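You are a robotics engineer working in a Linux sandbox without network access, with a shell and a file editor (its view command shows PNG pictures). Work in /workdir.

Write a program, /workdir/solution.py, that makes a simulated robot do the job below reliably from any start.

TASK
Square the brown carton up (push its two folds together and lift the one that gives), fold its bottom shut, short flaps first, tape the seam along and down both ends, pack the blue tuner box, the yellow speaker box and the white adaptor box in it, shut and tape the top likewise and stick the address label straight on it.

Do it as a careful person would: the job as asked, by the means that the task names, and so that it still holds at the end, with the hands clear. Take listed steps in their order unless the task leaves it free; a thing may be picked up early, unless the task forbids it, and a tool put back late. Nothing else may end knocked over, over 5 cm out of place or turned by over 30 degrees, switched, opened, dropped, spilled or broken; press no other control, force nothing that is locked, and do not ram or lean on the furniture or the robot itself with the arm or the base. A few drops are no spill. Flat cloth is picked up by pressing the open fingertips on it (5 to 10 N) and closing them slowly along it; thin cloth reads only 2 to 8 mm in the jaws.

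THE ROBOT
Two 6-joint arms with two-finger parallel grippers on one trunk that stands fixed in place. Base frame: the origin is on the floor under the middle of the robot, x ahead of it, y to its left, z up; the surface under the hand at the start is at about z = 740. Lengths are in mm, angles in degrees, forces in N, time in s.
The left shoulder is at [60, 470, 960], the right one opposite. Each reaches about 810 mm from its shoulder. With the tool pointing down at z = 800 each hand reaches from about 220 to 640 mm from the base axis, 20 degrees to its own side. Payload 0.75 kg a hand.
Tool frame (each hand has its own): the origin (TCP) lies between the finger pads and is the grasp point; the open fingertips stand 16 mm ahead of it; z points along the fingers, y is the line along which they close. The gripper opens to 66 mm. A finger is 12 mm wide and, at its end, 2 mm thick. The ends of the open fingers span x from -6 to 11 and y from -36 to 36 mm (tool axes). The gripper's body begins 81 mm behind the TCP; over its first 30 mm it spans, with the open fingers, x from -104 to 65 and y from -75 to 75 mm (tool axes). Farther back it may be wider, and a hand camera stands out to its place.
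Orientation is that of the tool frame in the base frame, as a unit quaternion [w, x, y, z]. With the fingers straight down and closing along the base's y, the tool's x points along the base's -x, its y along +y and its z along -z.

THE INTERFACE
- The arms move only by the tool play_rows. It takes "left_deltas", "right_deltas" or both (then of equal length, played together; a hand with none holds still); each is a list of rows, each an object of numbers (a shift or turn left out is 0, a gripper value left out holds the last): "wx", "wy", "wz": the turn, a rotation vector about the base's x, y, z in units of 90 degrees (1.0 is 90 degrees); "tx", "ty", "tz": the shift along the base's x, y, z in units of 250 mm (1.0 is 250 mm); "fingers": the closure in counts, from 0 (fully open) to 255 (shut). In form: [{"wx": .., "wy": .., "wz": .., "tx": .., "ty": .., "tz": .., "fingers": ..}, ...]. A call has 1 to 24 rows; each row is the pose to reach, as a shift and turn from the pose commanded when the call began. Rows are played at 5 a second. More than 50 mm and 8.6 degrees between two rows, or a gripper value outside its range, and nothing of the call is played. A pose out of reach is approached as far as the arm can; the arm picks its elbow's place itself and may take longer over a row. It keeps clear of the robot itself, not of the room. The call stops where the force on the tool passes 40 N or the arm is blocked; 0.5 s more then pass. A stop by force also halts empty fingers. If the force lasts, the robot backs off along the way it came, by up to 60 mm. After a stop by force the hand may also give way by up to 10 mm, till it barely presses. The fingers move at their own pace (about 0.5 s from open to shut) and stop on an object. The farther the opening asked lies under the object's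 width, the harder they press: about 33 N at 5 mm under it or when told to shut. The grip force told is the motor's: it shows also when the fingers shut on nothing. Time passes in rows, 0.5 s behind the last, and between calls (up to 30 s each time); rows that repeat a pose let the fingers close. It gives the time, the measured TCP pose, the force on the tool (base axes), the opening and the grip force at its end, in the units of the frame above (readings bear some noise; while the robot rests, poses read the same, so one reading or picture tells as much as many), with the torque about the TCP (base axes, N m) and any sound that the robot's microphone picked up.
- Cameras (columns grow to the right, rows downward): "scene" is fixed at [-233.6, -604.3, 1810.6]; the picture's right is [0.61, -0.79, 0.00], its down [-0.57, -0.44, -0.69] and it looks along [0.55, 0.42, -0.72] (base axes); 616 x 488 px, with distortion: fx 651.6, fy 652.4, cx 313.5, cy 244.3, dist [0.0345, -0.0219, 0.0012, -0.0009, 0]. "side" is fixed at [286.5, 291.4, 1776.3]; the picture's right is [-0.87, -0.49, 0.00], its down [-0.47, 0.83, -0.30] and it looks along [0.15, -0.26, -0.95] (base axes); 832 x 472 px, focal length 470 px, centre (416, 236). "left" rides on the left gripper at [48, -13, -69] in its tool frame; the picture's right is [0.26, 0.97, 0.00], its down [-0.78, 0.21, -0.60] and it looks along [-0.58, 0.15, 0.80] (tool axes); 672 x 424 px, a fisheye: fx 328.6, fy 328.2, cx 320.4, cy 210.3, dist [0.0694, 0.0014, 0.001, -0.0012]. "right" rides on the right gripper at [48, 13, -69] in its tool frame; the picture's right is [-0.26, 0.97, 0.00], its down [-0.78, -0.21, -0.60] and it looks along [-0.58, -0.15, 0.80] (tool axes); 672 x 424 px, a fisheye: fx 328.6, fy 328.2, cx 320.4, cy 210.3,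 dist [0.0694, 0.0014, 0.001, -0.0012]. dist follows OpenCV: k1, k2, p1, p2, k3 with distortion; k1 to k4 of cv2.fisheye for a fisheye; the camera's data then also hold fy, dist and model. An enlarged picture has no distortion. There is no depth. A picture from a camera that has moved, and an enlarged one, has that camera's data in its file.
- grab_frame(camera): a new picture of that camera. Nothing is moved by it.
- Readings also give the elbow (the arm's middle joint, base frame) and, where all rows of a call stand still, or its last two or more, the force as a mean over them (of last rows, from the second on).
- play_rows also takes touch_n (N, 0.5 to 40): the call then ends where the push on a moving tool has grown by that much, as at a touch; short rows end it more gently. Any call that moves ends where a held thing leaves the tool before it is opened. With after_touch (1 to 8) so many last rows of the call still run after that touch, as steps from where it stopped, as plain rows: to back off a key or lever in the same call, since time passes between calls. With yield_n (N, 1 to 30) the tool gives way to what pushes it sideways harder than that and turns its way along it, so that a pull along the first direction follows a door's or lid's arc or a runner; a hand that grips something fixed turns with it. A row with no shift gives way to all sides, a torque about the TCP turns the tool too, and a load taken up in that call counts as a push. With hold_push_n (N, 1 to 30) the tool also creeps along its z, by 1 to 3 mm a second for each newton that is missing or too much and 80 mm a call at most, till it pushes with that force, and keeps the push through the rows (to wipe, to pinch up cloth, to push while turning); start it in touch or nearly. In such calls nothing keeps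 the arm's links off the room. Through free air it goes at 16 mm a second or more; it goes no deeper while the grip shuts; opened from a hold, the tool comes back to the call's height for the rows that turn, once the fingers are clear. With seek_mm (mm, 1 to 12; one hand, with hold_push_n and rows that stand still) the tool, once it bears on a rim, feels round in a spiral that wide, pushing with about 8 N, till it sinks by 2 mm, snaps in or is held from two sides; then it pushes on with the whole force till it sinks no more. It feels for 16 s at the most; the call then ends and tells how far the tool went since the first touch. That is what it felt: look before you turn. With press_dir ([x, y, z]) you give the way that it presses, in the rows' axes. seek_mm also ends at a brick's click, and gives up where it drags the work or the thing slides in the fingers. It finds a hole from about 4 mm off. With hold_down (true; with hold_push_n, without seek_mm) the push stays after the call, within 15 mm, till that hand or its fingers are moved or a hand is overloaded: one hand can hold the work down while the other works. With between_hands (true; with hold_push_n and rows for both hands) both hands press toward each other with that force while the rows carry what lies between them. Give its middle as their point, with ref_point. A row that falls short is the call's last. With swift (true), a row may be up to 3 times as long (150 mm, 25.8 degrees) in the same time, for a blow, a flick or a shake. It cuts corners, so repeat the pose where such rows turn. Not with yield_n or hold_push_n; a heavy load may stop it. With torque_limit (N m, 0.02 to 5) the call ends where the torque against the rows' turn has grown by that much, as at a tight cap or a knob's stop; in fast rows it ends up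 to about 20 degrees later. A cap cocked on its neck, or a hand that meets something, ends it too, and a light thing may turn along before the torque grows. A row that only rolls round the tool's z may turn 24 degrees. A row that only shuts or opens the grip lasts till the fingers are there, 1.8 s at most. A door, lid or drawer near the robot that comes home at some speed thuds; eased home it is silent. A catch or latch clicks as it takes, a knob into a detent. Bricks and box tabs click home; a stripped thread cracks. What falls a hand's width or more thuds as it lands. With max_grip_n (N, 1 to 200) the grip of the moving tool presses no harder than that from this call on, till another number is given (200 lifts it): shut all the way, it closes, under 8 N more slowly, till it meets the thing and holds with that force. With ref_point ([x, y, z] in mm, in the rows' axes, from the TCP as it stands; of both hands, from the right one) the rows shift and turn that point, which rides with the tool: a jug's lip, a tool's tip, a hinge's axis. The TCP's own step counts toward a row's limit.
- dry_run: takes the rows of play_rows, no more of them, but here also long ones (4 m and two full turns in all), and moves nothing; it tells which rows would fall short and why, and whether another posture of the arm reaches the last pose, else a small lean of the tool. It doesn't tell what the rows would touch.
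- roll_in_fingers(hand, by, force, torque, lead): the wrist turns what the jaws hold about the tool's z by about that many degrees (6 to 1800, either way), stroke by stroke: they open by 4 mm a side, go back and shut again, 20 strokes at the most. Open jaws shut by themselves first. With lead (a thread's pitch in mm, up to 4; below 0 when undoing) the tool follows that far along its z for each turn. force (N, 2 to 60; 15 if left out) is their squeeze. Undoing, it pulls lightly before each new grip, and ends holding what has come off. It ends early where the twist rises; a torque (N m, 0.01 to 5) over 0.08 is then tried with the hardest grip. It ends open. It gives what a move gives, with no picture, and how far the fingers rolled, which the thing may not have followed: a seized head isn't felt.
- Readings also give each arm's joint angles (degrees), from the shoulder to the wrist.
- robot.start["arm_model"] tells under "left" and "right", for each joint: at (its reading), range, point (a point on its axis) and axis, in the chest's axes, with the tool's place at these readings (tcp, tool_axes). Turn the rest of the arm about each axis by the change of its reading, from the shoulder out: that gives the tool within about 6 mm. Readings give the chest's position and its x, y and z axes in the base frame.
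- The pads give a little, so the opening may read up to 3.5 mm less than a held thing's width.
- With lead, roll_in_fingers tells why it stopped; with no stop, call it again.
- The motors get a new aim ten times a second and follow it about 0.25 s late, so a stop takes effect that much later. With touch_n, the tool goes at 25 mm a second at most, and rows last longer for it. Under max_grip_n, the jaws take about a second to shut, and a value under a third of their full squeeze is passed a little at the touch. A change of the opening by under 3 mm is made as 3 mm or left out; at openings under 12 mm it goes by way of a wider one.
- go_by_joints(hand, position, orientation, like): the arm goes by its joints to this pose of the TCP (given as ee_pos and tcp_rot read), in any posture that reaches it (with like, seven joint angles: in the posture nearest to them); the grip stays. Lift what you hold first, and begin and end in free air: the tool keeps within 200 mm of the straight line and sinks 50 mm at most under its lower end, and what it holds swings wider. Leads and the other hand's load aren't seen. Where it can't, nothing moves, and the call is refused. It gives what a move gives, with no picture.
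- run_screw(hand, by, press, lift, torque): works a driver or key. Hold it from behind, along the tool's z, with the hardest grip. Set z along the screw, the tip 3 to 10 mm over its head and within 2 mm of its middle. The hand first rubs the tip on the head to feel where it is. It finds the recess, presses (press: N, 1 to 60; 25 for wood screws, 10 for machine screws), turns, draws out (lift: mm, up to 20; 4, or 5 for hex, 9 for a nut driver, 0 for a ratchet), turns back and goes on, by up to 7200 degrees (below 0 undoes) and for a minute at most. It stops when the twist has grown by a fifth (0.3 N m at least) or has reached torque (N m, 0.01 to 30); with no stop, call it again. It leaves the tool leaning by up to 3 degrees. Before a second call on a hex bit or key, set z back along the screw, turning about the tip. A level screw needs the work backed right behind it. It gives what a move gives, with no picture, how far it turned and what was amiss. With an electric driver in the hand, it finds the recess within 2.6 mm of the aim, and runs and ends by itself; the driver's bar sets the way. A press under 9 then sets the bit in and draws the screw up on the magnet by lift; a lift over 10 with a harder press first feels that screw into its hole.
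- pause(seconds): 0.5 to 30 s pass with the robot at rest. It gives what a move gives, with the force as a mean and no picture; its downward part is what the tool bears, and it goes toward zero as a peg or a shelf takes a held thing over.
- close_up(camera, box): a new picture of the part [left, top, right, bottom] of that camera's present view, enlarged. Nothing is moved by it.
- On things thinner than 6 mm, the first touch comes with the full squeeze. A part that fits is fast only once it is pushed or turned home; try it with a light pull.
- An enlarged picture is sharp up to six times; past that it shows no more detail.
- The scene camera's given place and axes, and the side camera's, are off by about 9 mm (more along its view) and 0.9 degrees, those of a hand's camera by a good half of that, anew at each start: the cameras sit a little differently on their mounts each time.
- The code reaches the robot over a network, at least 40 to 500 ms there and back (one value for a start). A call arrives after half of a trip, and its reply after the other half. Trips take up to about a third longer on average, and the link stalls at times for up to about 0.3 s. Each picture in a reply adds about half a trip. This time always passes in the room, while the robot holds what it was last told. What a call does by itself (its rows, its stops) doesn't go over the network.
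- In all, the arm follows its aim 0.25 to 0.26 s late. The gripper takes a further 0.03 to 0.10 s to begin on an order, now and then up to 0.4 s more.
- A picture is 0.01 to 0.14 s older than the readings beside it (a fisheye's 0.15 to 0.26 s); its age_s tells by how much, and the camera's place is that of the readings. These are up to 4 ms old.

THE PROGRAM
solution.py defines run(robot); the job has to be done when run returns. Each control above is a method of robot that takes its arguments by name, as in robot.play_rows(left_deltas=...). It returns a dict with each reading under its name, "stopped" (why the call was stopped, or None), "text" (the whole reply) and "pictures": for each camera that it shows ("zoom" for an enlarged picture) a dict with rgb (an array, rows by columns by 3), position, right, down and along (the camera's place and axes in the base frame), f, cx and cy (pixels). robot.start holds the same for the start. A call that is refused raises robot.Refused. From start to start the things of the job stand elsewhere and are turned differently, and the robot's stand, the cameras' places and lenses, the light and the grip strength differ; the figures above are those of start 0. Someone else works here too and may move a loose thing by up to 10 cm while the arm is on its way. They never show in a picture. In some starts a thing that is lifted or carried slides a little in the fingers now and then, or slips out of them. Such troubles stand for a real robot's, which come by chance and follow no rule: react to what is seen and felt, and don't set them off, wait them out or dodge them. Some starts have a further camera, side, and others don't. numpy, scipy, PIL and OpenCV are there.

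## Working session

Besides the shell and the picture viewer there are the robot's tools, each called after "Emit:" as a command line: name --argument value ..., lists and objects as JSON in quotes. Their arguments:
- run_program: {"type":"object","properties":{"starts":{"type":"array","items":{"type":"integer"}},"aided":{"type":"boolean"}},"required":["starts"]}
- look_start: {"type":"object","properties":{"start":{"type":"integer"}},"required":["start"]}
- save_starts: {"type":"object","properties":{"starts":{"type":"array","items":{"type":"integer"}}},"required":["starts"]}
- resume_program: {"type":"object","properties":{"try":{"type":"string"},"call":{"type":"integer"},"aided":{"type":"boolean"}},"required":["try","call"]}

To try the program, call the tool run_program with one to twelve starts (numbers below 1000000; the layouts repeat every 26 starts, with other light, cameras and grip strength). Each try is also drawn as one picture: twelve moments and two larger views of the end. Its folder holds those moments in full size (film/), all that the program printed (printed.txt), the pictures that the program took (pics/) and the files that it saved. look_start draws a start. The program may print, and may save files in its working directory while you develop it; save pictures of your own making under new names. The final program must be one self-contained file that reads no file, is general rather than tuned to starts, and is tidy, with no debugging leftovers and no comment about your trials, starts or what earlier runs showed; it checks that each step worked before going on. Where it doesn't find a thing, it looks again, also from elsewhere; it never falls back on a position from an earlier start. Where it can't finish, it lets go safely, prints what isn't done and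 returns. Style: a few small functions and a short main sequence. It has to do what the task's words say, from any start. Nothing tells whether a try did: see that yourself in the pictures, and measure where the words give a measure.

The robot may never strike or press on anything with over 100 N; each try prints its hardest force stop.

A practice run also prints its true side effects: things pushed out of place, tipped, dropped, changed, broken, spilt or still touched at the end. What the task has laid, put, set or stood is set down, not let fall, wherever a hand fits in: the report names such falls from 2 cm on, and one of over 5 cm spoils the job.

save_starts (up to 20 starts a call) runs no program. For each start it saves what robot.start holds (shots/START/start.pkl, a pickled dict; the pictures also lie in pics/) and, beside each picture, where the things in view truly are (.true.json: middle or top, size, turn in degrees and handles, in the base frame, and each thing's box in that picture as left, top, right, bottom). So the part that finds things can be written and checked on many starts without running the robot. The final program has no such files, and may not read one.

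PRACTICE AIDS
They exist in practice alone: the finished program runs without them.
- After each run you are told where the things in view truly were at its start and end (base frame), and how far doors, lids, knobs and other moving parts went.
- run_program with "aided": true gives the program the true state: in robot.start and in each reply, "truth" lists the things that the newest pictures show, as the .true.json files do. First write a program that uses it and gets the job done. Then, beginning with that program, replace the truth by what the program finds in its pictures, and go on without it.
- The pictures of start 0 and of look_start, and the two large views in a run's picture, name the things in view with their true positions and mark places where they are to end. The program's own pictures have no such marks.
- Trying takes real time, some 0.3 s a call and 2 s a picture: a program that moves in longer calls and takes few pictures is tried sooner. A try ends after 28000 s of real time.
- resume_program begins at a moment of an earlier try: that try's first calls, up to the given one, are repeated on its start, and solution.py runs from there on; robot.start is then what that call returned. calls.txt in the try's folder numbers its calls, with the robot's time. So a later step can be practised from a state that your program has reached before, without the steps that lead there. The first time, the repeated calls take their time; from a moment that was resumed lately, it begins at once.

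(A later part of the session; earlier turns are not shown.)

Emit:
run_program --starts '[1000,1001,1002,1003,1004,1005,1006,1007,1008,1009,1010,1011]'

```text
start 1000: the program ran to its end; ended at 1283 s after 516 calls; force stops 0; side effects: none; picture: runs/087_start1000/film.png
truly, at the start (base frame, mm): brown carton middle [427.0, 61.0, 742.0], turned -91.0 degrees; blue tuner box middle [596.0, 368.0, 768.0], turned -76.0 degrees; brown carton inside top [382.0, 62.0, 829.0], turned -91.0 degrees; yellow speaker box middle [503.0, 352.0, 766.0], turned -79.0 degrees; white adaptor box middle [404.0, 334.0, 772.0], turned -83.0 degrees; address label middle [555.0, -300.0, 823.0], turned -89.0 degrees; brown carton back bottom flap middle [331.0, -107.0, 753.0], turned to 0.0 degrees (shut 90.0, open 0.0); brown carton front bottom flap middle [333.0, 62.0, 742.0], turned to 0.1 degrees (shut 90.0, open 0.0); brown carton back wall middle [425.0, -109.0, 753.0], turned to 178.0 degrees (shut 90.0, open 0.0); brown carton left bottom flap middle [337.0, 97.0, 749.0], turned to 0.1 degrees (shut 90.0, open 0.0); brown carton right bottom flap middle [334.0, -143.0, 746.0], turned to -0.0 degrees (shut 90.0, open 0.0); brown carton left wall middle [427.0, 96.0, 749.0], turned to 2.0 degrees (shut 90.0, open 0.0); order board middle [493.0, 350.0, 744.0], turned -80.0 degrees; brown carton back top flap middle [519.0, -110.0, 753.0], turned to 0.0 degrees (shut 90.0, open 0.0); brown carton front top flap middle [521.0, 60.0, 742.0], turned to -0.0 degrees (shut 90.0, open 0.0); brown carton left top flap middle [517.0, 95.0, 749.0], turned to 0.1 degrees (shut 90.0, open 0.0)
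truly, at the end (base frame, mm): brown carton middle [448.0, 37.0, 792.0], turned -35.0 degrees; blue tuner box middle [354.0, -5.0, 767.0], turned 54.0 degrees; yellow speaker box middle [345.0, 1.0, 805.0], turned 51.0 degrees; white adaptor box middle [407.0, -43.0, 767.0], turned 57.0 degrees; address label middle [375.0, -72.0, 845.0], turned 56.0 degrees; brown carton left top flap middle [337.0, 10.0, 839.0], turned to 89.9 degrees (shut 90.0, open 0.0); brown carton front top flap middle [423.0, 1.0, 843.0], turned to 90.2 degrees (shut 90.0, open 0.0); brown carton left wall middle [301.0, 33.0, 792.0], turned to 87.7 degrees (shut 90.0, open 0.0); brown carton back top flap middle [379.0, -74.0, 843.0], turned to 90.2 degrees (shut 90.0, open 0.0); brown carton back wall middle [354.0, -109.0, 792.0], turned to 92.3 degrees (shut 90.0, open 0.0); brown carton right top flap middle [465.0, -82.0, 836.0], turned to 93.9 degrees (shut 90.0, open 0.0); brown carton left bottom flap middle [337.0, 10.0, 745.0], turned to 89.7 degrees (shut 90.0, open 0.0)
truly, parts that move: brown carton back bottom flap turns from 90 (shut) to 0 (open) degrees: 0 at the start, -9.4 to 90.5 on the way, 90 at the end; brown carton front bottom flap turns from 90 (shut) to 0 (open) degrees: 0.1 at the start, -2.5 to 90.4 on the way, 90 at the end; brown carton back wall turns from 90 (shut) to 0 (open) degrees: 178 at the start, 45 to 178 on the way, 92.3 at the end; brown carton left bottom flap turns from 90 (shut) to 0 (open) degrees: 0.1 at the start, 0.1 to 163.1 on the way, 89.7 at the end; brown carton right bottom flap turns from 90 (shut) to 0 (open) degrees: -0 at the start, -0 to 166.9 on the way, 90.7 at the end; brown carton left wall turns from 90 (shut) to 0 (open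) degrees: 2 at the start, 2 to 135 on the way, 87.7 at the end; brown carton back top flap turns from 90 (shut) to 0 (open) degrees: 0 at the start, -1.3 to 90.4 on the way, 90.2 at the end; brown carton front top flap turns from 90 (shut) to 0 (open) degrees: -0 at the start, -1.4 to 90.3 on the way, 90.2 at the end
The carton is packed, taped and labelled.

start 1001: the program ran to its end; ended at 1305 s after 524 calls; force stops 0; side effects: none; picture: runs/087_start1001/film.png
truly, at the start (base frame, mm): blue tuner box middle [349.0, 337.0, 768.0], turned 93.0 degrees; brown carton inside top [457.0, 9.0, 829.0], turned -90.0 degrees; yellow speaker box middle [444.0, 337.0, 766.0], turned 90.0 degrees; white adaptor box middle [544.0, 336.0, 772.0], turned 87.0 degrees; address label middle [536.0, -357.0, 823.0], turned -93.0 degrees; brown carton back bottom flap middle [406.0, -161.0, 753.0], turned to 0.0 degrees (shut 90.0, open 0.0); brown carton front bottom flap middle [407.0, 9.0, 742.0], turned to -0.1 degrees (shut 90.0, open 0.0); brown carton left bottom flap middle [412.0, 44.0, 749.0], turned to 0.1 degrees (shut 90.0, open 0.0); brown carton right bottom flap middle [410.0, -196.0, 747.0], turned to 0.1 degrees (shut 90.0, open 0.0); brown carton back wall middle [500.0, -161.0, 753.0], turned to 178.0 degrees (shut 90.0, open 0.0); brown carton left wall middle [502.0, 44.0, 749.0], turned to 2.0 degrees (shut 90.0, open 0.0); brown carton right wall middle [500.0, -197.0, 746.0], turned to 2.0 degrees (shut 90.0, open 0.0); brown carton back top flap middle [594.0, -162.0, 753.0], turned to 0.0 degrees (shut 90.0, open 0.0); brown carton front top flap middle [595.0, 8.0, 742.0], turned to 0.1 degrees (shut 90.0, open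 0.0); brown carton left top flap middle [591.0, 43.0, 749.0], turned to 0.1 degrees (shut 90.0, open 0.0); label feeder middle [562.0, -358.0, 785.0], turned -93.0 degrees
truly, at the end (base frame, mm): brown carton middle [449.0, 44.0, 792.0], turned -34.0 degrees; blue tuner box middle [355.0, 3.0, 767.0], turned -126.0 degrees; brown carton inside top [401.0, -28.0, 748.0], turned -34.0 degrees; yellow speaker box middle [346.0, 9.0, 805.0], turned 52.0 degrees; white adaptor box middle [409.0, -37.0, 767.0], turned 58.0 degrees; address label middle [376.0, -68.0, 845.0], turned 57.0 degrees; brown carton left top flap middle [339.0, 15.0, 839.0], turned to 89.9 degrees (shut 90.0, open 0.0); brown carton front top flap middle [425.0, 8.0, 843.0], turned to 90.2 degrees (shut 90.0, open 0.0); brown carton back top flap middle [382.0, -68.0, 843.0], turned to 90.2 degrees (shut 90.0, open 0.0); brown carton left wall middle [302.0, 37.0, 792.0], turned to 87.8 degrees (shut 90.0, open 0.0); brown carton back wall middle [358.0, -104.0, 792.0], turned to 92.2 degrees (shut 90.0, open 0.0); brown carton right top flap middle [468.0, -75.0, 837.0], turned to 93.3 degrees (shut 90.0, open 0.0); brown carton left bottom flap middle [339.0, 15.0, 745.0], turned to 89.7 degrees (shut 90.0, open 0.0); brown carton front bottom flap middle [425.0, 8.0, 742.0], turned to 90.0 degrees (shut 90.0, open 0.0)
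truly, parts that move: brown carton back bottom flap turns from 90 (shut) to 0 (open) degrees: 0 at the start, -9.4 to 90.4 on the way, 90 at the end; brown carton front bottom flap turns from 90 (shut) to 0 (open) degrees: -0.1 at the start, -2.5 to 90.4 on the way, 90 at the end; brown carton left bottom flap turns from 90 (shut) to 0 (open) degrees: 0.1 at the start, 0.1 to 164.9 on the way, 89.7 at the end; brown carton right bottom flap turns from 90 (shut) to 0 (open) degrees: 0.1 at the start, 0.1 to 165.9 on the way, 92.7 at the end; brown carton back wall turns from 90 (shut) to 0 (open) degrees: 178 at the start, 45 to 178 on the way, 92.2 at the end; brown carton left wall turns from 90 (shut) to 0 (open) degrees: 2 at the start, 2 to 135 on the way, 87.8 at the end; brown carton right wall turns from 90 (shut) to 0 (open) degrees: 2 at the start, 2 to 135 on the way, 87.8 at the end; brown carton back top flap turns from 90 (shut) to 0 (open) degrees: 0 at the start, -2.1 to 90.4 on the way, 90.2 at the end
The carton is packed, taped and labelled.

start 1002: the program ran to its end; ended at 1330 s after 538 calls; force stops 0; side effects: none; picture: runs/087_start1002/film.png
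truly, at the start (base frame, mm): blue tuner box middle [583.0, 354.0, 768.0], turned -85.0 degrees; brown carton inside top [423.0, 97.0, 829.0], turned -104.0 degrees; yellow speaker box middle [488.0, 352.0, 766.0], turned -88.0 degrees; white adaptor box middle [388.0, 350.0, 772.0], turned -92.0 degrees; address label middle [537.0, -315.0, 823.0], turned -90.0 degrees; brown carton back bottom flap middle [335.0, -56.0, 752.0], turned to 0.1 degrees (shut 90.0, open 0.0); brown carton right bottom flap middle [330.0, -91.0, 745.0], turned to -0.1 degrees (shut 90.0, open 0.0); brown carton back wall middle [426.0, -79.0, 752.0], turned to 178.0 degrees (shut 90.0, open 0.0); brown carton right wall middle [417.0, -113.0, 745.0], turned to 2.0 degrees (shut 90.0, open 0.0); brown carton back top flap middle [517.0, -101.0, 752.0], turned to 0.1 degrees (shut 90.0, open 0.0); brown carton front bottom flap middle [376.0, 109.0, 742.0], turned to -0.0 degrees (shut 90.0, open 0.0); brown carton left bottom flap middle [388.0, 142.0, 749.0], turned to 0.1 degrees (shut 90.0, open 0.0); brown carton left wall middle [475.0, 120.0, 749.0], turned to 2.0 degrees (shut 90.0, open 0.0); brown carton front top flap middle [558.0, 63.0, 742.0], turned to -0.0 degrees (shut 90.0, open 0.0); order board middle [478.0, 352.0, 744.0], turned -89.0 degrees; brown carton left top flap middle [563.0, 98.0, 749.0], turned to 0.1 degrees (shut 90.0, open 0.0)
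truly, at the end (base frame, mm): brown carton middle [449.0, 43.0, 792.0], turned -34.0 degrees; blue tuner box middle [358.0, -2.0, 767.0], turned 56.0 degrees; brown carton inside top [401.0, -29.0, 748.0], turned -34.0 degrees; yellow speaker box middle [350.0, 5.0, 805.0], turned 54.0 degrees; white adaptor box middle [411.0, -35.0, 767.0], turned -121.0 degrees; address label middle [368.0, -68.0, 845.0], turned 57.0 degrees; brown carton left top flap middle [339.0, 14.0, 839.0], turned to 89.9 degrees (shut 90.0, open 0.0); brown carton front top flap middle [425.0, 7.0, 843.0], turned to 90.2 degrees (shut 90.0, open 0.0); brown carton back top flap middle [382.0, -69.0, 843.0], turned to 90.2 degrees (shut 90.0, open 0.0); brown carton left wall middle [302.0, 36.0, 792.0], turned to 87.8 degrees (shut 90.0, open 0.0); brown carton back wall middle [358.0, -105.0, 792.0], turned to 92.2 degrees (shut 90.0, open 0.0); brown carton right top flap middle [468.0, -76.0, 839.0], turned to 89.9 degrees (shut 90.0, open 0.0); brown carton left bottom flap middle [339.0, 14.0, 745.0], turned to 89.7 degrees (shut 90.0, open 0.0)
truly, parts that move: brown carton back bottom flap turns from 90 (shut) to 0 (open) degrees: 0.1 at the start, -10.6 to 90.4 on the way, 90 at the end; brown carton right bottom flap turns from 90 (shut) to 0 (open) degrees: -0.1 at the start, -0.1 to 164.9 on the way, 90 at the end; brown carton back wall turns from 90 (shut) to 0 (open) degrees: 178 at the start, 45 to 178 on the way, 92.2 at the end; brown carton right wall turns from 90 (shut) to 0 (open) degrees: 2 at the start, 2 to 135 on the way, 87.8 at the end; brown carton back top flap turns from 90 (shut) to 0 (open) degrees: 0.1 at the start, -0.9 to 90.3 on the way, 90.2 at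 the end; brown carton front bottom flap turns from 90 (shut) to 0 (open) degrees: -0 at the start, -2.7 to 90.5 on the way, 90 at the end; brown carton left bottom flap turns from 90 (shut) to 0 (open) degrees: 0.1 at the start, 0.1 to 166.3 on the way, 89.7 at the end; brown carton left wall turns from 90 (shut) to 0 (open) degrees: 2 at the start, 2 to 135 on the way, 87.8 at the end
pack_box again: the blue tuner box has been moved
The carton is packed, taped and labelled.

start 1003: the program ran to its end; ended at 1270 s after 526 calls; force stops 0; side effects: none; picture: runs/087_start1003/film.png
truly, at the start (base frame, mm): brown carton middle [472.0, -36.0, 742.0], turned -75.0 degrees; blue tuner box middle [584.0, 227.0, 768.0], turned -91.0 degrees; brown carton inside top [429.0, -47.0, 829.0], turned -75.0 degrees; yellow speaker box middle [490.0, 235.0, 766.0], turned -94.0 degrees; white adaptor box middle [390.0, 242.0, 772.0], turned -97.0 degrees; address label middle [537.0, -415.0, 823.0], turned -90.0 degrees; brown carton back bottom flap middle [425.0, -224.0, 753.0], turned to -0.4 degrees (shut 90.0, open 0.0); brown carton front bottom flap middle [381.0, -60.0, 743.0], turned to -0.1 degrees (shut 90.0, open 0.0); brown carton left bottom flap middle [376.0, -25.0, 749.0], turned to 0.1 degrees (shut 90.0, open 0.0); brown carton right bottom flap middle [438.0, -257.0, 746.0], turned to 0.7 degrees (shut 90.0, open 0.0); brown carton back wall middle [516.0, -200.0, 752.0], turned to 178.0 degrees (shut 90.0, open 0.0); brown carton left wall middle [463.0, -2.0, 749.0], turned to 2.0 degrees (shut 90.0, open 0.0); brown carton right wall middle [525.0, -234.0, 746.0], turned to 2.0 degrees (shut 90.0, open 0.0); brown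 carton back top flap middle [607.0, -175.0, 752.0], turned to 0.0 degrees (shut 90.0, open 0.0); brown carton front top flap middle [562.0, -11.0, 742.0], turned to 0.2 degrees (shut 90.0, open 0.0); brown carton left top flap middle [550.0, 21.0, 749.0], turned to 0.1 degrees (shut 90.0, open 0.0)
truly, at the end (base frame, mm): brown carton middle [452.0, 41.0, 792.0], turned -34.0 degrees; blue tuner box middle [361.0, -1.0, 767.0], turned 54.0 degrees; brown carton inside top [404.0, -31.0, 748.0], turned -34.0 degrees; yellow speaker box middle [352.0, 3.0, 805.0], turned -127.0 degrees; white adaptor box middle [413.0, -40.0, 767.0], turned -121.0 degrees; address label middle [372.0, -71.0, 845.0], turned 58.0 degrees; brown carton left top flap middle [342.0, 12.0, 839.0], turned to 89.9 degrees (shut 90.0, open 0.0); brown carton front top flap middle [428.0, 5.0, 843.0], turned to 90.2 degrees (shut 90.0, open 0.0); brown carton back top flap middle [385.0, -71.0, 843.0], turned to 90.2 degrees (shut 90.0, open 0.0); brown carton left wall middle [305.0, 34.0, 792.0], turned to 87.7 degrees (shut 90.0, open 0.0); brown carton back wall middle [361.0, -107.0, 792.0], turned to 92.3 degrees (shut 90.0, open 0.0); brown carton right top flap middle [471.0, -78.0, 839.0], turned to 89.9 degrees (shut 90.0, open 0.0); brown carton left bottom flap middle [342.0, 12.0, 745.0], turned to 89.7 degrees (shut 90.0, open 0.0); brown carton right wall middle [507.0, -101.0, 792.0], turned to 87.7 degrees (shut 90.0, open 0.0)
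truly, parts that move: brown carton back bottom flap turns from 90 (shut) to 0 (open) degrees: -0.4 at the start, -10.2 to 90.4 on the way, 90 at the end; brown carton front bottom flap turns from 90 (shut) to 0 (open) degrees: -0.1 at the start, -2.6 to 90.4 on the way, 90 at the end; brown carton left bottom flap turns from 90 (shut) to 0 (open) degrees: 0.1 at the start, 0.1 to 172 on the way, 89.7 at the end; brown carton right bottom flap turns from 90 (shut) to 0 (open) degrees: 0.7 at the start, 0.3 to 167.3 on the way, 91.1 at the end; brown carton back wall turns from 90 (shut) to 0 (open) degrees: 178 at the start, 45 to 178 on the way, 92.3 at the end; brown carton left wall turns from 90 (shut) to 0 (open) degrees: 2 at the start, 2 to 135 on the way, 87.7 at the end; brown carton right wall turns from 90 (shut) to 0 (open) degrees: 2 at the start, 2 to 135 on the way, 87.7 at the end; brown carton back top flap turns from 90 (shut) to 0 (open) degrees: 0 at the start, -1.7 to 90.3 on the way, 90.2 at the end
The carton is packed, taped and labelled.

start 1004: the program ran to its end; ended at 1301 s after 528 calls; force stops 0; side effects: none; picture: runs/087_start1004/film.png
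truly, at the start (base frame, mm): brown carton middle [463.0, -40.0, 743.0], turned -78.0 degrees; blue tuner box middle [580.0, 267.0, 768.0], turned -86.0 degrees; brown carton inside top [420.0, -49.0, 830.0], turned -78.0 degrees; yellow speaker box middle [485.0, 267.0, 766.0], turned -89.0 degrees; white adaptor box middle [385.0, 266.0, 772.0], turned -93.0 degrees; address label middle [569.0, -408.0, 823.0], turned -95.0 degrees; brown carton left bottom flap middle [368.0, -24.0, 750.0], turned to 0.0 degrees (shut 90.0, open 0.0); brown carton left wall middle [456.0, -6.0, 749.0], turned to 2.0 degrees (shut 90.0, open 0.0); brown carton front bottom flap middle [371.0, -59.0, 743.0], turned to -0.0 degrees (shut 90.0, open 0.0); order board middle [475.0, 267.0, 744.0], turned -90.0 degrees; brown carton left top flap middle [544.0, 12.0, 749.0], turned to 0.1 degrees (shut 90.0, open 0.0); brown carton front top flap middle [555.0, -21.0, 742.0], turned to 0.2 degrees (shut 90.0, open 0.0); brown carton back bottom flap middle [406.0, -226.0, 754.0], turned to 0.0 degrees (shut 90.0, open 0.0); brown carton back wall middle [498.0, -207.0, 753.0], turned to 178.0 degrees (shut 90.0, open 0.0)
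truly, at the end (base frame, mm): brown carton middle [451.0, 40.0, 792.0], turned -34.0 degrees; blue tuner box middle [357.0, -2.0, 767.0], turned 56.0 degrees; brown carton inside top [403.0, -32.0, 748.0], turned -34.0 degrees; yellow speaker box middle [348.0, 4.0, 805.0], turned 55.0 degrees; white adaptor box middle [409.0, -41.0, 767.0], turned -122.0 degrees; address label middle [374.0, -71.0, 845.0], turned 58.0 degrees; brown carton left top flap middle [341.0, 12.0, 839.0], turned to 89.9 degrees (shut 90.0, open 0.0); brown carton front top flap middle [427.0, 4.0, 843.0], turned to 90.2 degrees (shut 90.0, open 0.0); brown carton back top flap middle [383.0, -72.0, 843.0], turned to 90.2 degrees (shut 90.0, open 0.0); brown carton left wall middle [304.0, 35.0, 792.0], turned to 87.8 degrees (shut 90.0, open 0.0); brown carton back wall middle [359.0, -107.0, 792.0], turned to 92.2 degrees (shut 90.0, open 0.0); brown carton right top flap middle [469.0, -79.0, 839.0], turned to 89.9 degrees (shut 90.0, open 0.0); brown carton left bottom flap middle [341.0, 12.0, 745.0], turned to 89.7 degrees (shut 90.0, open 0.0)
truly, parts that move: brown carton left bottom flap turns from 90 (shut) to 0 (open) degrees: 0 at the start, 0 to 165.4 on the way, 89.7 at the end; brown carton left wall turns from 90 (shut) to 0 (open) degrees: 2 at the start, 2 to 135 on the way, 87.8 at the end; brown carton front bottom flap turns from 90 (shut) to 0 (open) degrees: -0 at the start, -2.6 to 90.4 on the way, 90 at the end; brown carton left top flap turns from 90 (shut) to 0 (open) degrees: 0.1 at the start, -1.2 to 101.3 on the way, 89.9 at the end; brown carton front top flap turns from 90 (shut) to 0 (open) degrees: 0.2 at the start, -2 to 90.3 on the way, 90.2 at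 the end; brown carton back bottom flap turns from 90 (shut) to 0 (open) degrees: 0 at the start, -10.7 to 90.4 on the way, 90 at the end; brown carton back wall turns from 90 (shut) to 0 (open) degrees: 178 at the start, 45 to 178 on the way, 92.2 at the end; brown carton back top flap turns from 90 (shut) to 0 (open) degrees: 0 at the start, -2.1 to 90.3 on the way, 90.2 at the end
The carton is packed, taped and labelled.

start 1005: the program ran to its end; ended at 1240 s after 525 calls; force stops 0; side effects: none; picture: runs/087_start1005/film.png
truly, at the start (base frame, mm): brown carton middle [467.0, -25.0, 742.0], turned -90.0 degrees; blue tuner box middle [434.0, 378.0, 768.0], turned 4.0 degrees; brown carton inside top [422.0, -25.0, 829.0], turned -90.0 degrees; yellow speaker box middle [434.0, 283.0, 766.0], turned 1.0 degrees; white adaptor box middle [434.0, 183.0, 772.0], turned -3.0 degrees; address label middle [537.0, -415.0, 823.0], turned -90.0 degrees; brown carton front bottom flap middle [373.0, -25.0, 742.0], turned to -0.0 degrees (shut 90.0, open 0.0); brown carton left bottom flap middle [377.0, 10.0, 749.0], turned to 0.1 degrees (shut 90.0, open 0.0); brown carton back bottom flap middle [373.0, -195.0, 752.0], turned to 0.1 degrees (shut 90.0, open 0.0); order board middle [434.0, 273.0, 744.0], turned 0.0 degrees; brown carton right bottom flap middle [377.0, -230.0, 745.0], turned to -0.1 degrees (shut 90.0, open 0.0); brown carton left wall middle [467.0, 10.0, 749.0], turned to 2.0 degrees (shut 90.0, open 0.0); brown carton back wall middle [467.0, -195.0, 752.0], turned to 178.0 degrees (shut 90.0, open 0.0); brown carton right wall middle [467.0, -230.0, 745.0], turned to 2.0 degrees (shut 90.0, open 0.0);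 brown carton left top flap middle [557.0, 10.0, 749.0], turned to 0.1 degrees (shut 90.0, open 0.0); brown carton front top flap middle [561.0, -25.0, 742.0], turned to -0.0 degrees (shut 90.0, open 0.0)
truly, at the end (base frame, mm): brown carton middle [453.0, 32.0, 792.0], turned -34.0 degrees; blue tuner box middle [362.0, -12.0, 767.0], turned 53.0 degrees; brown carton inside top [405.0, -40.0, 748.0], turned -34.0 degrees; yellow speaker box middle [354.0, -5.0, 805.0], turned 52.0 degrees; white adaptor box middle [416.0, -48.0, 769.0], turned 56.0 degrees; address label middle [377.0, -77.0, 845.0], turned 60.0 degrees; brown carton left top flap middle [342.0, 3.0, 839.0], turned to 89.9 degrees (shut 90.0, open 0.0); brown carton front top flap middle [429.0, -4.0, 843.0], turned to 90.2 degrees (shut 90.0, open 0.0); brown carton back top flap middle [385.0, -79.0, 843.0], turned to 90.2 degrees (shut 90.0, open 0.0); brown carton left wall middle [306.0, 26.0, 792.0], turned to 88.4 degrees (shut 90.0, open 0.0); brown carton back wall middle [361.0, -115.0, 792.0], turned to 91.6 degrees (shut 90.0, open 0.0); brown carton right top flap middle [472.0, -86.0, 836.0], turned to 94.1 degrees (shut 90.0, open 0.0); brown carton left bottom flap middle [342.0, 3.0, 745.0], turned to 89.7 degrees (shut 90.0, open 0.0)
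truly, parts that move: brown carton front bottom flap turns from 90 (shut) to 0 (open) degrees: -0 at the start, -2.6 to 90.5 on the way, 90 at the end; brown carton left bottom flap turns from 90 (shut) to 0 (open) degrees: 0.1 at the start, -5.9 to 165.3 on the way, 89.7 at the end; brown carton back bottom flap turns from 90 (shut) to 0 (open) degrees: 0.1 at the start, -9.7 to 90.4 on the way, 90 at the end; brown carton right bottom flap turns from 90 (shut) to 0 (open) degrees: -0.1 at the start, -0.1 to 164.8 on the way, 89.7 at the end; brown carton left wall turns from 90 (shut) to 0 (open) degrees: 2 at the start, 2 to 135 on the way, 88.4 at the end; brown carton back wall turns from 90 (shut) to 0 (open) degrees: 178 at the start, 45 to 178 on the way, 91.6 at the end; brown carton right wall turns from 90 (shut) to 0 (open) degrees: 2 at the start, 2 to 135 on the way, 88.4 at the end; brown carton left top flap turns from 90 (shut) to 0 (open) degrees: 0.1 at the start, -1.1 to 100.5 on the way, 89.9 at the end
The carton is packed, taped and labelled.

start 1006: the program ran to its end; ended at 1282 s after 537 calls; force stops 0; side effects: none; picture: runs/087_start1006/film.png
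truly, at the start (base frame, mm): brown carton middle [428.0, 116.0, 747.0], turned -66.0 degrees; blue tuner box middle [551.0, 379.0, 768.0], turned -92.0 degrees; brown carton inside top [387.0, 97.0, 833.0], turned -66.0 degrees; yellow speaker box middle [456.0, 389.0, 766.0], turned -96.0 degrees; white adaptor box middle [357.0, 399.0, 772.0], turned -99.0 degrees; address label middle [516.0, -260.0, 823.0], turned -93.0 degrees; brown carton back bottom flap middle [410.0, -77.0, 755.0], turned to -0.8 degrees (shut 90.0, open 0.0); brown carton front bottom flap middle [342.0, 79.0, 746.0], turned to 0.0 degrees (shut 90.0, open 0.0); brown carton left bottom flap middle [332.0, 112.0, 753.0], turned to 0.0 degrees (shut 90.0, open 0.0); brown carton back wall middle [496.0, -39.0, 755.0], turned to 178.0 degrees (shut 90.0, open 0.0); brown carton left wall middle [414.0, 149.0, 754.0], turned to 2.0 degrees (shut 90.0, open 0.0); brown carton back top flap middle [582.0, -1.0, 755.0], turned to 0.0 degrees (shut 90.0, open 0.0); brown carton front top flap middle [514.0, 154.0, 748.0], turned to 0.7 degrees (shut 90.0, open 0.0); brown carton left top flap middle [496.0, 185.0, 755.0], turned to -0.3 degrees (shut 90.0, open 0.0); order board middle [446.0, 390.0, 744.0], turned -96.0 degrees; label feeder middle [542.0, -261.0, 785.0], turned -93.0 degrees
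truly, at the end (base frame, mm): brown carton middle [443.0, 43.0, 792.0], turned -33.0 degrees; blue tuner box middle [348.0, 0.0, 767.0], turned -124.0 degrees; yellow speaker box middle [339.0, 6.0, 805.0], turned -128.0 degrees; white adaptor box middle [403.0, -37.0, 767.0], turned -122.0 degrees; address label middle [374.0, -68.0, 845.0], turned 57.0 degrees; brown carton left top flap middle [333.0, 13.0, 839.0], turned to 89.9 degrees (shut 90.0, open 0.0); brown carton front top flap middle [420.0, 7.0, 843.0], turned to 90.2 degrees (shut 90.0, open 0.0); brown carton back top flap middle [378.0, -70.0, 843.0], turned to 90.2 degrees (shut 90.0, open 0.0); brown carton left wall middle [296.0, 35.0, 792.0], turned to 87.8 degrees (shut 90.0, open 0.0); brown carton back wall middle [354.0, -106.0, 792.0], turned to 92.2 degrees (shut 90.0, open 0.0); brown carton right top flap middle [464.0, -76.0, 839.0], turned to 89.9 degrees (shut 90.0, open 0.0); brown carton left bottom flap middle [333.0, 13.0, 745.0], turned to 89.7 degrees (shut 90.0, open 0.0); red tape gun middle [440.0, -382.0, 777.0], turned -4.0 degrees
truly, parts that move: brown carton back bottom flap turns from 90 (shut) to 0 (open) degrees: -0.8 at the start, -10.5 to 90.4 on the way, 90 at the end; brown carton front bottom flap turns from 90 (shut) to 0 (open) degrees: 0 at the start, -2.7 to 90.4 on the way, 90 at the end; brown carton left bottom flap turns from 90 (shut) to 0 (open) degrees: 0 at the start, -0.1 to 166.9 on the way, 89.7 at the end; brown carton back wall turns from 90 (shut) to 0 (open) degrees: 178 at the start, 45 to 178 on the way, 92.2 at the end; brown carton left wall turns from 90 (shut) to 0 (open) degrees: 2 at the start, 2 to 135 on the way, 87.8 at the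 end; brown carton back top flap turns from 90 (shut) to 0 (open) degrees: 0 at the start, -2.4 to 90.3 on the way, 90.2 at the end; brown carton front top flap turns from 90 (shut) to 0 (open) degrees: 0.7 at the start, -0.7 to 90.3 on the way, 90.2 at the end; brown carton left top flap turns from 90 (shut) to 0 (open) degrees: -0.3 at the start, -4.9 to 98.6 on the way, 89.9 at the end
The carton is packed, taped and labelled.

start 1007: the program ran to its end; ended at 1394 s after 527 calls; force stops 0; side effects: none; picture: runs/087_start1007/film.png
truly, at the start (base frame, mm): brown carton middle [484.0, 168.0, 742.0], turned -107.0 degrees; blue tuner box middle [560.0, 467.0, 768.0], turned -79.0 degrees; brown carton inside top [442.0, 182.0, 829.0], turned -107.0 degrees; yellow speaker box middle [466.0, 455.0, 766.0], turned -82.0 degrees; white adaptor box middle [367.0, 441.0, 772.0], turned -85.0 degrees; address label middle [559.0, -209.0, 823.0], turned -91.0 degrees; order board middle [456.0, 453.0, 744.0], turned -82.0 degrees; brown carton back bottom flap middle [344.0, 34.0, 752.0], turned to 0.0 degrees (shut 90.0, open 0.0); brown carton back wall middle [434.0, 6.0, 752.0], turned to 178.0 degrees (shut 90.0, open 0.0); brown carton left bottom flap middle [409.0, 229.0, 749.0], turned to 0.1 degrees (shut 90.0, open 0.0); brown carton back top flap middle [523.0, -22.0, 753.0], turned to -0.4 degrees (shut 90.0, open 0.0); brown carton front bottom flap middle [395.0, 196.0, 742.0], turned to 0.3 degrees (shut 90.0, open 0.0); brown carton left wall middle [495.0, 202.0, 749.0], turned to 2.0 degrees (shut 90.0, open 0.0); brown carton front top flap middle [574.0, 140.0, 743.0], turned to -0.0 degrees (shut 90.0, open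 0.0); packing board middle [488.0, -264.0, 744.0], turned -91.0 degrees; label feeder middle [585.0, -210.0, 785.0], turned -91.0 degrees
truly, at the end (base frame, mm): brown carton middle [443.0, 85.0, 792.0], turned -33.0 degrees; blue tuner box middle [352.0, 40.0, 767.0], turned 53.0 degrees; brown carton inside top [396.0, 12.0, 748.0], turned -33.0 degrees; yellow speaker box middle [347.0, 45.0, 805.0], turned 54.0 degrees; white adaptor box middle [405.0, 5.0, 767.0], turned 59.0 degrees; address label middle [368.0, -18.0, 845.0], turned 56.0 degrees; brown carton left top flap middle [333.0, 54.0, 839.0], turned to 89.9 degrees (shut 90.0, open 0.0); brown carton front top flap middle [420.0, 48.0, 843.0], turned to 90.2 degrees (shut 90.0, open 0.0); brown carton back top flap middle [377.0, -28.0, 843.0], turned to 90.2 degrees (shut 90.0, open 0.0); brown carton left wall middle [296.0, 76.0, 792.0], turned to 87.8 degrees (shut 90.0, open 0.0); brown carton back wall middle [354.0, -64.0, 792.0], turned to 92.2 degrees (shut 90.0, open 0.0); brown carton right top flap middle [464.0, -34.0, 838.0], turned to 91.5 degrees (shut 90.0, open 0.0); brown carton left bottom flap middle [333.0, 54.0, 745.0], turned to 89.7 degrees (shut 90.0, open 0.0); brown carton right wall middle [501.0, -56.0, 792.0], turned to 87.8 degrees (shut 90.0, open 0.0); brown carton front bottom flap middle [420.0, 48.0, 742.0], turned to 90.0 degrees (shut 90.0, open 0.0)
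truly, parts that move: brown carton back bottom flap turns from 90 (shut) to 0 (open) degrees: 0 at the start, -9.9 to 90.4 on the way, 90 at the end; brown carton back wall turns from 90 (shut) to 0 (open) degrees: 178 at the start, 45 to 178 on the way, 92.2 at the end; brown carton left bottom flap turns from 90 (shut) to 0 (open) degrees: 0.1 at the start, -0.3 to 161.6 on the way, 89.7 at the end; brown carton back top flap turns from 90 (shut) to 0 (open) degrees: -0.4 at the start, -2.2 to 90.3 on the way, 90.2 at the end; brown carton front bottom flap turns from 90 (shut) to 0 (open) degrees: 0.3 at the start, -2.6 to 90.3 on the way, 90 at the end; brown carton left wall turns from 90 (shut) to 0 (open) degrees: 2 at the start, 2 to 135 on the way, 87.8 at the end; brown carton front top flap turns from 90 (shut) to 0 (open) degrees: -0 at the start, -0.1 to 90.3 on the way, 90.2 at the end; brown carton right bottom flap turns from 90 (shut) to 0 (open) degrees: 0 at the start, 0 to 166.1 on the way, 89.9 at the end
The carton is packed, taped and labelled.

start 1008: the program ran to its end; ended at 1293 s after 538 calls; force stops 0; side effects: none; picture: runs/087_start1008/film.png
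truly, at the start (base frame, mm): brown carton middle [447.0, 140.0, 742.0], turned -82.0 degrees; blue tuner box middle [435.0, 359.0, 768.0], turned -176.0 degrees; brown carton inside top [403.0, 134.0, 829.0], turned -82.0 degrees; yellow speaker box middle [434.0, 454.0, 766.0], turned -179.0 degrees; white adaptor box middle [433.0, 554.0, 772.0], turned 177.0 degrees; address label middle [537.0, -265.0, 823.0], turned -90.0 degrees; brown carton back bottom flap middle [379.0, -42.0, 752.0], turned to 0.1 degrees (shut 90.0, open 0.0); brown carton back wall middle [472.0, -28.0, 752.0], turned to 178.0 degrees (shut 90.0, open 0.0); brown carton front bottom flap middle [354.0, 127.0, 742.0], turned to -0.0 degrees (shut 90.0, open 0.0); brown carton left bottom flap middle [353.0, 162.0, 749.0], turned to 0.1 degrees (shut 90.0, open 0.0); brown carton left wall middle [442.0, 175.0, 749.0], turned to 2.0 degrees (shut 90.0, open 0.0); order board middle [434.0, 464.0, 744.0], turned -180.0 degrees; brown carton back top flap middle [565.0, -14.0, 752.0], turned to 0.1 degrees (shut 90.0, open 0.0); brown carton front top flap middle [540.0, 154.0, 742.0], turned to -0.0 degrees (shut 90.0, open 0.0); brown carton left top flap middle [531.0, 188.0, 749.0], turned to 0.1 degrees (shut 90.0, open 0.0); label feeder middle [563.0, -265.0, 785.0], turned -90.0 degrees
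truly, at the end (base frame, mm): brown carton middle [445.0, 43.0, 792.0], turned -33.0 degrees; blue tuner box middle [350.0, 3.0, 767.0], turned -125.0 degrees; yellow speaker box middle [340.0, 8.0, 805.0], turned -129.0 degrees; white adaptor box middle [409.0, -35.0, 769.0], turned -125.0 degrees; address label middle [373.0, -67.0, 845.0], turned 57.0 degrees; brown carton left top flap middle [334.0, 13.0, 839.0], turned to 89.9 degrees (shut 90.0, open 0.0); brown carton front top flap middle [422.0, 7.0, 843.0], turned to 90.2 degrees (shut 90.0, open 0.0); brown carton back top flap middle [378.0, -69.0, 843.0], turned to 90.2 degrees (shut 90.0, open 0.0); brown carton left wall middle [298.0, 36.0, 792.0], turned to 88.3 degrees (shut 90.0, open 0.0); brown carton back wall middle [354.0, -105.0, 792.0], turned to 91.7 degrees (shut 90.0, open 0.0); brown carton right top flap middle [465.0, -75.0, 839.0], turned to 89.9 degrees (shut 90.0, open 0.0); brown carton left bottom flap middle [334.0, 13.0, 745.0], turned to 89.7 degrees (shut 90.0, open 0.0); brown carton right wall middle [501.0, -98.0, 792.0], turned to 88.3 degrees (shut 90.0, open 0.0); brown carton front bottom flap middle [422.0, 7.0, 742.0], turned to 90.0 degrees (shut 90.0, open 0.0)
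truly, parts that move: brown carton back bottom flap turns from 90 (shut) to 0 (open) degrees: 0.1 at the start, -9.4 to 90.4 on the way, 90 at the end; brown carton back wall turns from 90 (shut) to 0 (open) degrees: 178 at the start, 45 to 178 on the way, 91.7 at the end; brown carton front bottom flap turns from 90 (shut) to 0 (open) degrees: -0 at the start, -2.6 to 90.4 on the way, 90 at the end; brown carton left bottom flap turns from 90 (shut) to 0 (open) degrees: 0.1 at the start, 0.1 to 164.2 on the way, 89.7 at the end; brown carton left wall turns from 90 (shut) to 0 (open) degrees: 2 at the start, 2 to 135 on the way, 88.3 at the end; brown carton back top flap turns from 90 (shut) to 0 (open) degrees: 0.1 at the start, -1.6 to 90.3 on the way, 90.2 at the end; brown carton front top flap turns from 90 (shut) to 0 (open) degrees: -0 at the start, -0.7 to 90.3 on the way, 90.2 at the end; brown carton left top flap turns from 90 (shut) to 0 (open) degrees: 0.1 at the start, -2 to 99.1 on the way, 89.9 at the end
pack_box again: the white adaptor box has been moved
The carton is packed, taped and labelled.

start 1009: the program ran to its end; ended at 1313 s after 553 calls; force stops 0; side effects: none; picture: runs/087_start1009/film.png
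truly, at the start (base frame, mm): brown carton middle [485.0, 22.0, 742.0], turned -83.0 degrees; blue tuner box middle [448.0, 450.0, 768.0], turned 11.0 degrees; brown carton inside top [441.0, 17.0, 829.0], turned -83.0 degrees; yellow speaker box middle [460.0, 356.0, 766.0], turned 7.0 degrees; white adaptor box middle [472.0, 257.0, 772.0], turned 4.0 degrees; address label middle [582.0, -357.0, 823.0], turned -92.0 degrees; order board middle [461.0, 346.0, 744.0], turned 7.0 degrees; brown carton front bottom flap middle [391.0, 11.0, 742.0], turned to -0.0 degrees (shut 90.0, open 0.0); brown carton left bottom flap middle [391.0, 47.0, 749.0], turned to 0.0 degrees (shut 90.0, open 0.0); brown carton back bottom flap middle [411.0, -157.0, 753.0], turned to -0.6 degrees (shut 90.0, open 0.0); brown carton left wall middle [481.0, 57.0, 749.0], turned to 2.0 degrees (shut 90.0, open 0.0); brown carton back wall middle [504.0, -147.0, 752.0], turned to 178.0 degrees (shut 90.0, open 0.0); brown carton left top flap middle [570.0, 67.0, 749.0], turned to 0.1 degrees (shut 90.0, open 0.0); brown carton front top flap middle [578.0, 33.0, 742.0], turned to 0.1 degrees (shut 90.0, open 0.0); brown carton back top flap middle [597.0, -136.0, 752.0], turned to 0.0 degrees (shut 90.0, open 0.0)
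truly, at the end (base frame, mm): brown carton middle [453.0, 48.0, 792.0], turned -33.0 degrees; blue tuner box middle [360.0, 1.0, 767.0], turned 56.0 degrees; brown carton inside top [406.0, -25.0, 748.0], turned -33.0 degrees; yellow speaker box middle [350.0, 9.0, 805.0], turned 54.0 degrees; white adaptor box middle [412.0, -36.0, 767.0], turned 60.0 degrees; address label middle [376.0, -62.0, 845.0], turned 58.0 degrees; brown carton left top flap middle [343.0, 18.0, 839.0], turned to 89.9 degrees (shut 90.0, open 0.0); brown carton front top flap middle [429.0, 12.0, 843.0], turned to 90.2 degrees (shut 90.0, open 0.0); brown carton left wall middle [306.0, 40.0, 792.0], turned to 87.9 degrees (shut 90.0, open 0.0); brown carton back top flap middle [387.0, -65.0, 843.0], turned to 90.2 degrees (shut 90.0, open 0.0); brown carton back wall middle [364.0, -101.0, 792.0], turned to 92.1 degrees (shut 90.0, open 0.0); brown carton right top flap middle [473.0, -70.0, 839.0], turned to 89.9 degrees (shut 90.0, open 0.0); brown carton left bottom flap middle [343.0, 18.0, 745.0], turned to 89.7 degrees (shut 90.0, open 0.0)
truly, parts that move: brown carton front bottom flap turns from 90 (shut) to 0 (open) degrees: -0 at the start, -2.6 to 90.4 on the way, 90 at the end; brown carton left bottom flap turns from 90 (shut) to 0 (open) degrees: 0 at the start, 0 to 167.2 on the way, 89.7 at the end; brown carton back bottom flap turns from 90 (shut) to 0 (open) degrees: -0.6 at the start, -10.3 to 90.4 on the way, 90 at the end; brown carton left wall turns from 90 (shut) to 0 (open) degrees: 2 at the start, 2 to 135 on the way, 87.9 at the end; brown carton back wall turns from 90 (shut) to 0 (open) degrees: 178 at the start, 45 to 178 on the way, 92.1 at the end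; brown carton left top flap turns from 90 (shut) to 0 (open) degrees: 0.1 at the start, -1.2 to 101 on the way, 89.9 at the end; brown carton front top flap turns from 90 (shut) to 0 (open) degrees: 0.1 at the start, -1.5 to 90.3 on the way, 90.2 at the end; brown carton back top flap turns from 90 (shut) to 0 (open) degrees: 0 at the start, -2.5 to 90.3 on the way, 90.2 at the end
The carton is packed, taped and labelled.

start 1010: the program ran to its end; ended at 1316 s after 523 calls; force stops 0; side effects: none; picture: runs/087_start1010/film.png
truly, at the start (base frame, mm): blue tuner box middle [595.0, 287.0, 768.0], turned -93.0 degrees; brown carton inside top [417.0, -4.0, 830.0], turned -105.0 degrees; yellow speaker box middle [501.0, 299.0, 766.0], turned -97.0 degrees; white adaptor box middle [401.0, 311.0, 772.0], turned -100.0 degrees; address label middle [561.0, -348.0, 823.0], turned -94.0 degrees; brown carton back bottom flap middle [325.0, -155.0, 754.0], turned to 0.0 degrees (shut 90.0, open 0.0); brown carton front bottom flap middle [370.0, 8.0, 743.0], turned to 0.0 degrees (shut 90.0, open 0.0); brown carton left bottom flap middle [383.0, 41.0, 749.0], turned to 0.1 degrees (shut 90.0, open 0.0); brown carton right bottom flap middle [319.0, -190.0, 748.0], turned to -0.0 degrees (shut 90.0, open 0.0); brown carton back wall middle [415.0, -180.0, 754.0], turned to 178.0 degrees (shut 90.0, open 0.0); brown carton left wall middle [470.0, 17.0, 750.0], turned to 2.0 degrees (shut 90.0, open 0.0); brown carton right wall middle [406.0, -214.0, 748.0], turned to 2.0 degrees (shut 90.0, open 0.0); brown carton back top flap middle [505.0, -205.0, 755.0], turned to -0.1 degrees (shut 90.0, open 0.0); order board middle [491.0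, 300.0, 744.0], turned -97.0 degrees; brown carton front top flap middle [551.0, -42.0, 743.0], turned to -0.0 degrees (shut 90.0, open 0.0); brown carton left top flap middle [556.0, -7.0, 750.0], turned to 0.0 degrees (shut 90.0, open 0.0)
truly, at the end (base frame, mm): brown carton middle [452.0, 41.0, 792.0], turned -34.0 degrees; blue tuner box middle [359.0, 2.0, 767.0], turned 59.0 degrees; brown carton inside top [403.0, -31.0, 748.0], turned -34.0 degrees; yellow speaker box middle [348.0, 8.0, 805.0], turned -126.0 degrees; white adaptor box middle [411.0, -37.0, 767.0], turned -124.0 degrees; address label middle [378.0, -70.0, 845.0], turned 57.0 degrees; brown carton left top flap middle [341.0, 13.0, 839.0], turned to 89.9 degrees (shut 90.0, open 0.0); brown carton front top flap middle [428.0, 5.0, 843.0], turned to 90.2 degrees (shut 90.0, open 0.0); brown carton back top flap middle [384.0, -70.0, 843.0], turned to 90.2 degrees (shut 90.0, open 0.0); brown carton left wall middle [305.0, 35.0, 792.0], turned to 87.8 degrees (shut 90.0, open 0.0); brown carton back wall middle [360.0, -106.0, 792.0], turned to 92.2 degrees (shut 90.0, open 0.0); brown carton right top flap middle [470.0, -78.0, 839.0], turned to 89.9 degrees (shut 90.0, open 0.0); brown carton left bottom flap middle [341.0, 13.0, 745.0], turned to 89.7 degrees (shut 90.0, open 0.0); brown carton right wall middle [507.0, -101.0, 792.0], turned to 87.8 degrees (shut 90.0, open 0.0); brown carton front bottom flap middle [428.0, 5.0, 742.0], turned to 90.0 degrees (shut 90.0, open 0.0)
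truly, parts that move: brown carton back bottom flap turns from 90 (shut) to 0 (open) degrees: 0 at the start, -8.6 to 90.3 on the way, 90 at the end; brown carton front bottom flap turns from 90 (shut) to 0 (open) degrees: 0 at the start, -2.5 to 90.3 on the way, 90 at the end; brown carton left bottom flap turns from 90 (shut) to 0 (open) degrees: 0.1 at the start, -0.7 to 162.2 on the way, 89.7 at the end; brown carton right bottom flap turns from 90 (shut) to 0 (open) degrees: -0 at the start, -0 to 161 on the way, 89.7 at the end; brown carton back wall turns from 90 (shut) to 0 (open) degrees: 178 at the start, 45 to 178 on the way, 92.2 at the end; brown carton left wall turns from 90 (shut) to 0 (open) degrees: 2 at the start, 2 to 135 on the way, 87.8 at the end; brown carton right wall turns from 90 (shut) to 0 (open) degrees: 2 at the start, 2 to 135 on the way, 87.8 at the end; brown carton back top flap turns from 90 (shut) to 0 (open) degrees: -0.1 at the start, -1.8 to 90.3 on the way, 90.2 at the end
The carton is packed, taped and labelled.

start 1011: the program ran to its end; ended at 1193 s after 508 calls; force stops 0; side effects: none; picture: runs/087_start1011/film.png
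truly, at the start (base frame, mm): brown carton middle [423.0, 69.0, 742.0], turned -82.0 degrees; blue tuner box middle [585.0, 331.0, 768.0], turned -96.0 degrees; brown carton inside top [379.0, 62.0, 829.0], turned -82.0 degrees; yellow speaker box middle [491.0, 347.0, 766.0], turned -99.0 degrees; white adaptor box middle [392.0, 364.0, 772.0], turned -103.0 degrees; address label middle [532.0, -303.0, 823.0], turned -89.0 degrees; brown carton back bottom flap middle [355.0, -113.0, 753.0], turned to -0.6 degrees (shut 90.0, open 0.0); brown carton front bottom flap middle [330.0, 55.0, 742.0], turned to -0.1 degrees (shut 90.0, open 0.0); brown carton back wall middle [448.0, -99.0, 752.0], turned to 178.0 degrees (shut 90.0, open 0.0); brown carton left bottom flap middle [329.0, 91.0, 749.0], turned to 0.1 degrees (shut 90.0, open 0.0); brown carton left wall middle [418.0, 103.0, 749.0], turned to 2.0 degrees (shut 90.0, open 0.0); brown carton back top flap middle [540.0, -86.0, 752.0], turned to 0.0 degrees (shut 90.0, open 0.0); order board middle [481.0, 349.0, 744.0], turned -100.0 degrees; brown carton front top flap middle [516.0, 82.0, 742.0], turned to 0.3 degrees (shut 90.0, open 0.0); brown carton left top flap middle [507.0, 116.0, 748.0], turned to 0.1 degrees (shut 90.0, open 0.0); label feeder middle [558.0, -303.0, 785.0], turned -89.0 degrees
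truly, at the end (base frame, mm): brown carton middle [446.0, 43.0, 792.0], turned -33.0 degrees; blue tuner box middle [354.0, -4.0, 767.0], turned -125.0 degrees; brown carton inside top [399.0, -30.0, 748.0], turned -33.0 degrees; yellow speaker box middle [347.0, 6.0, 805.0], turned -129.0 degrees; white adaptor box middle [408.0, -38.0, 767.0], turned -121.0 degrees; address label middle [369.0, -68.0, 845.0], turned 58.0 degrees; brown carton left top flap middle [336.0, 13.0, 839.0], turned to 89.9 degrees (shut 90.0, open 0.0); brown carton front top flap middle [423.0, 7.0, 843.0], turned to 90.2 degrees (shut 90.0, open 0.0); brown carton back top flap middle [380.0, -70.0, 843.0], turned to 90.2 degrees (shut 90.0, open 0.0); brown carton left wall middle [299.0, 35.0, 792.0], turned to 87.8 degrees (shut 90.0, open 0.0); brown carton back wall middle [357.0, -106.0, 792.0], turned to 92.2 degrees (shut 90.0, open 0.0); brown carton right top flap middle [466.0, -76.0, 839.0], turned to 89.9 degrees (shut 90.0, open 0.0); brown carton left bottom flap middle [336.0, 13.0, 745.0], turned to 89.7 degrees (shut 90.0, open 0.0)
truly, parts that move: brown carton back bottom flap turns from 90 (shut) to 0 (open) degrees: -0.6 at the start, -11.4 to 90.4 on the way, 90 at the end; brown carton front bottom flap turns from 90 (shut) to 0 (open) degrees: -0.1 at the start, -2.6 to 90.4 on the way, 90 at the end; brown carton back wall turns from 90 (shut) to 0 (open) degrees: 178 at the start, 45 to 178 on the way, 92.2 at the end; brown carton left bottom flap turns from 90 (shut) to 0 (open) degrees: 0.1 at the start, 0.1 to 167.4 on the way, 89.7 at the end; brown carton left wall turns from 90 (shut) to 0 (open) degrees: 2 at the start, 2 to 135 on the way, 87.8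 at the end; brown carton back top flap turns from 90 (shut) to 0 (open) degrees: 0 at the start, -0.8 to 90.3 on the way, 90.2 at the end; brown carton front top flap turns from 90 (shut) to 0 (open) degrees: 0.3 at the start, -0.1 to 90.3 on the way, 90.2 at the end; brown carton left top flap turns from 90 (shut) to 0 (open) degrees: 0.1 at the start, -1.3 to 97.9 on the way, 89.9 at the end
The carton is packed, taped and labelled.
```

```bash
cd /workdir; md5sum solution.py final_1650.py; ls runs/087_start1000 runs/087_start1000/film; ls runs/087_start1000/pics | wc -l; ls runs/087_start1000/pics | tail -12; tail -8 runs/087_start1000/calls.txt | cut -c1-200; f=$(ls runs/087_start1000/pics/*.json | tail -1); cat $f | cut -c1-700
```

```text
69664d3797f00f586cccd791f724be2d  solution.py
69664d3797f00f586cccd791f724be2d  final_1650.py
runs/087_start1000:
calls.txt
film
film.png
pics
printed.txt
solution.py

runs/087_start1000/film:
00_0s.png
01_73s.png
02_117s.png
03_153s.png
04_217s.png
05_309s.png
06_431s.png
07_595s.png
08_819s.png
09_966s.png
10_1133s.png
11_1283s.png
176
537_right.json
537_right.png
539_right.json
539_right.png
565_left.json
565_left.png
566_right.json
566_right.png
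569_left.json
569_left.png
570_right.json
570_right.png
509 1275.7 s play_rows
510 1278.4 s play_rows
511 1278.5 s grab_frame
512 1278.8 s grab_frame
513 1281.2 s play_rows
514 1282.8 s play_rows
515 1282.9 s grab_frame
516 1283.2 s grab_frame
{"position": [248.7, -286.2, 1226.6], "right": [-0.6348, 0.7551, 0.1639], "down": [0.6348, 0.3888, 0.6677], "along": [0.4405, 0.5279, -0.7262], "f": 328.6, "cx": 320.4, "cy": 210.3, "fy": 328.2, "dist": [0.0694, 0.0014, 0.001, -0.0012], "model": "fisheye", "age_s": 0.182}
```

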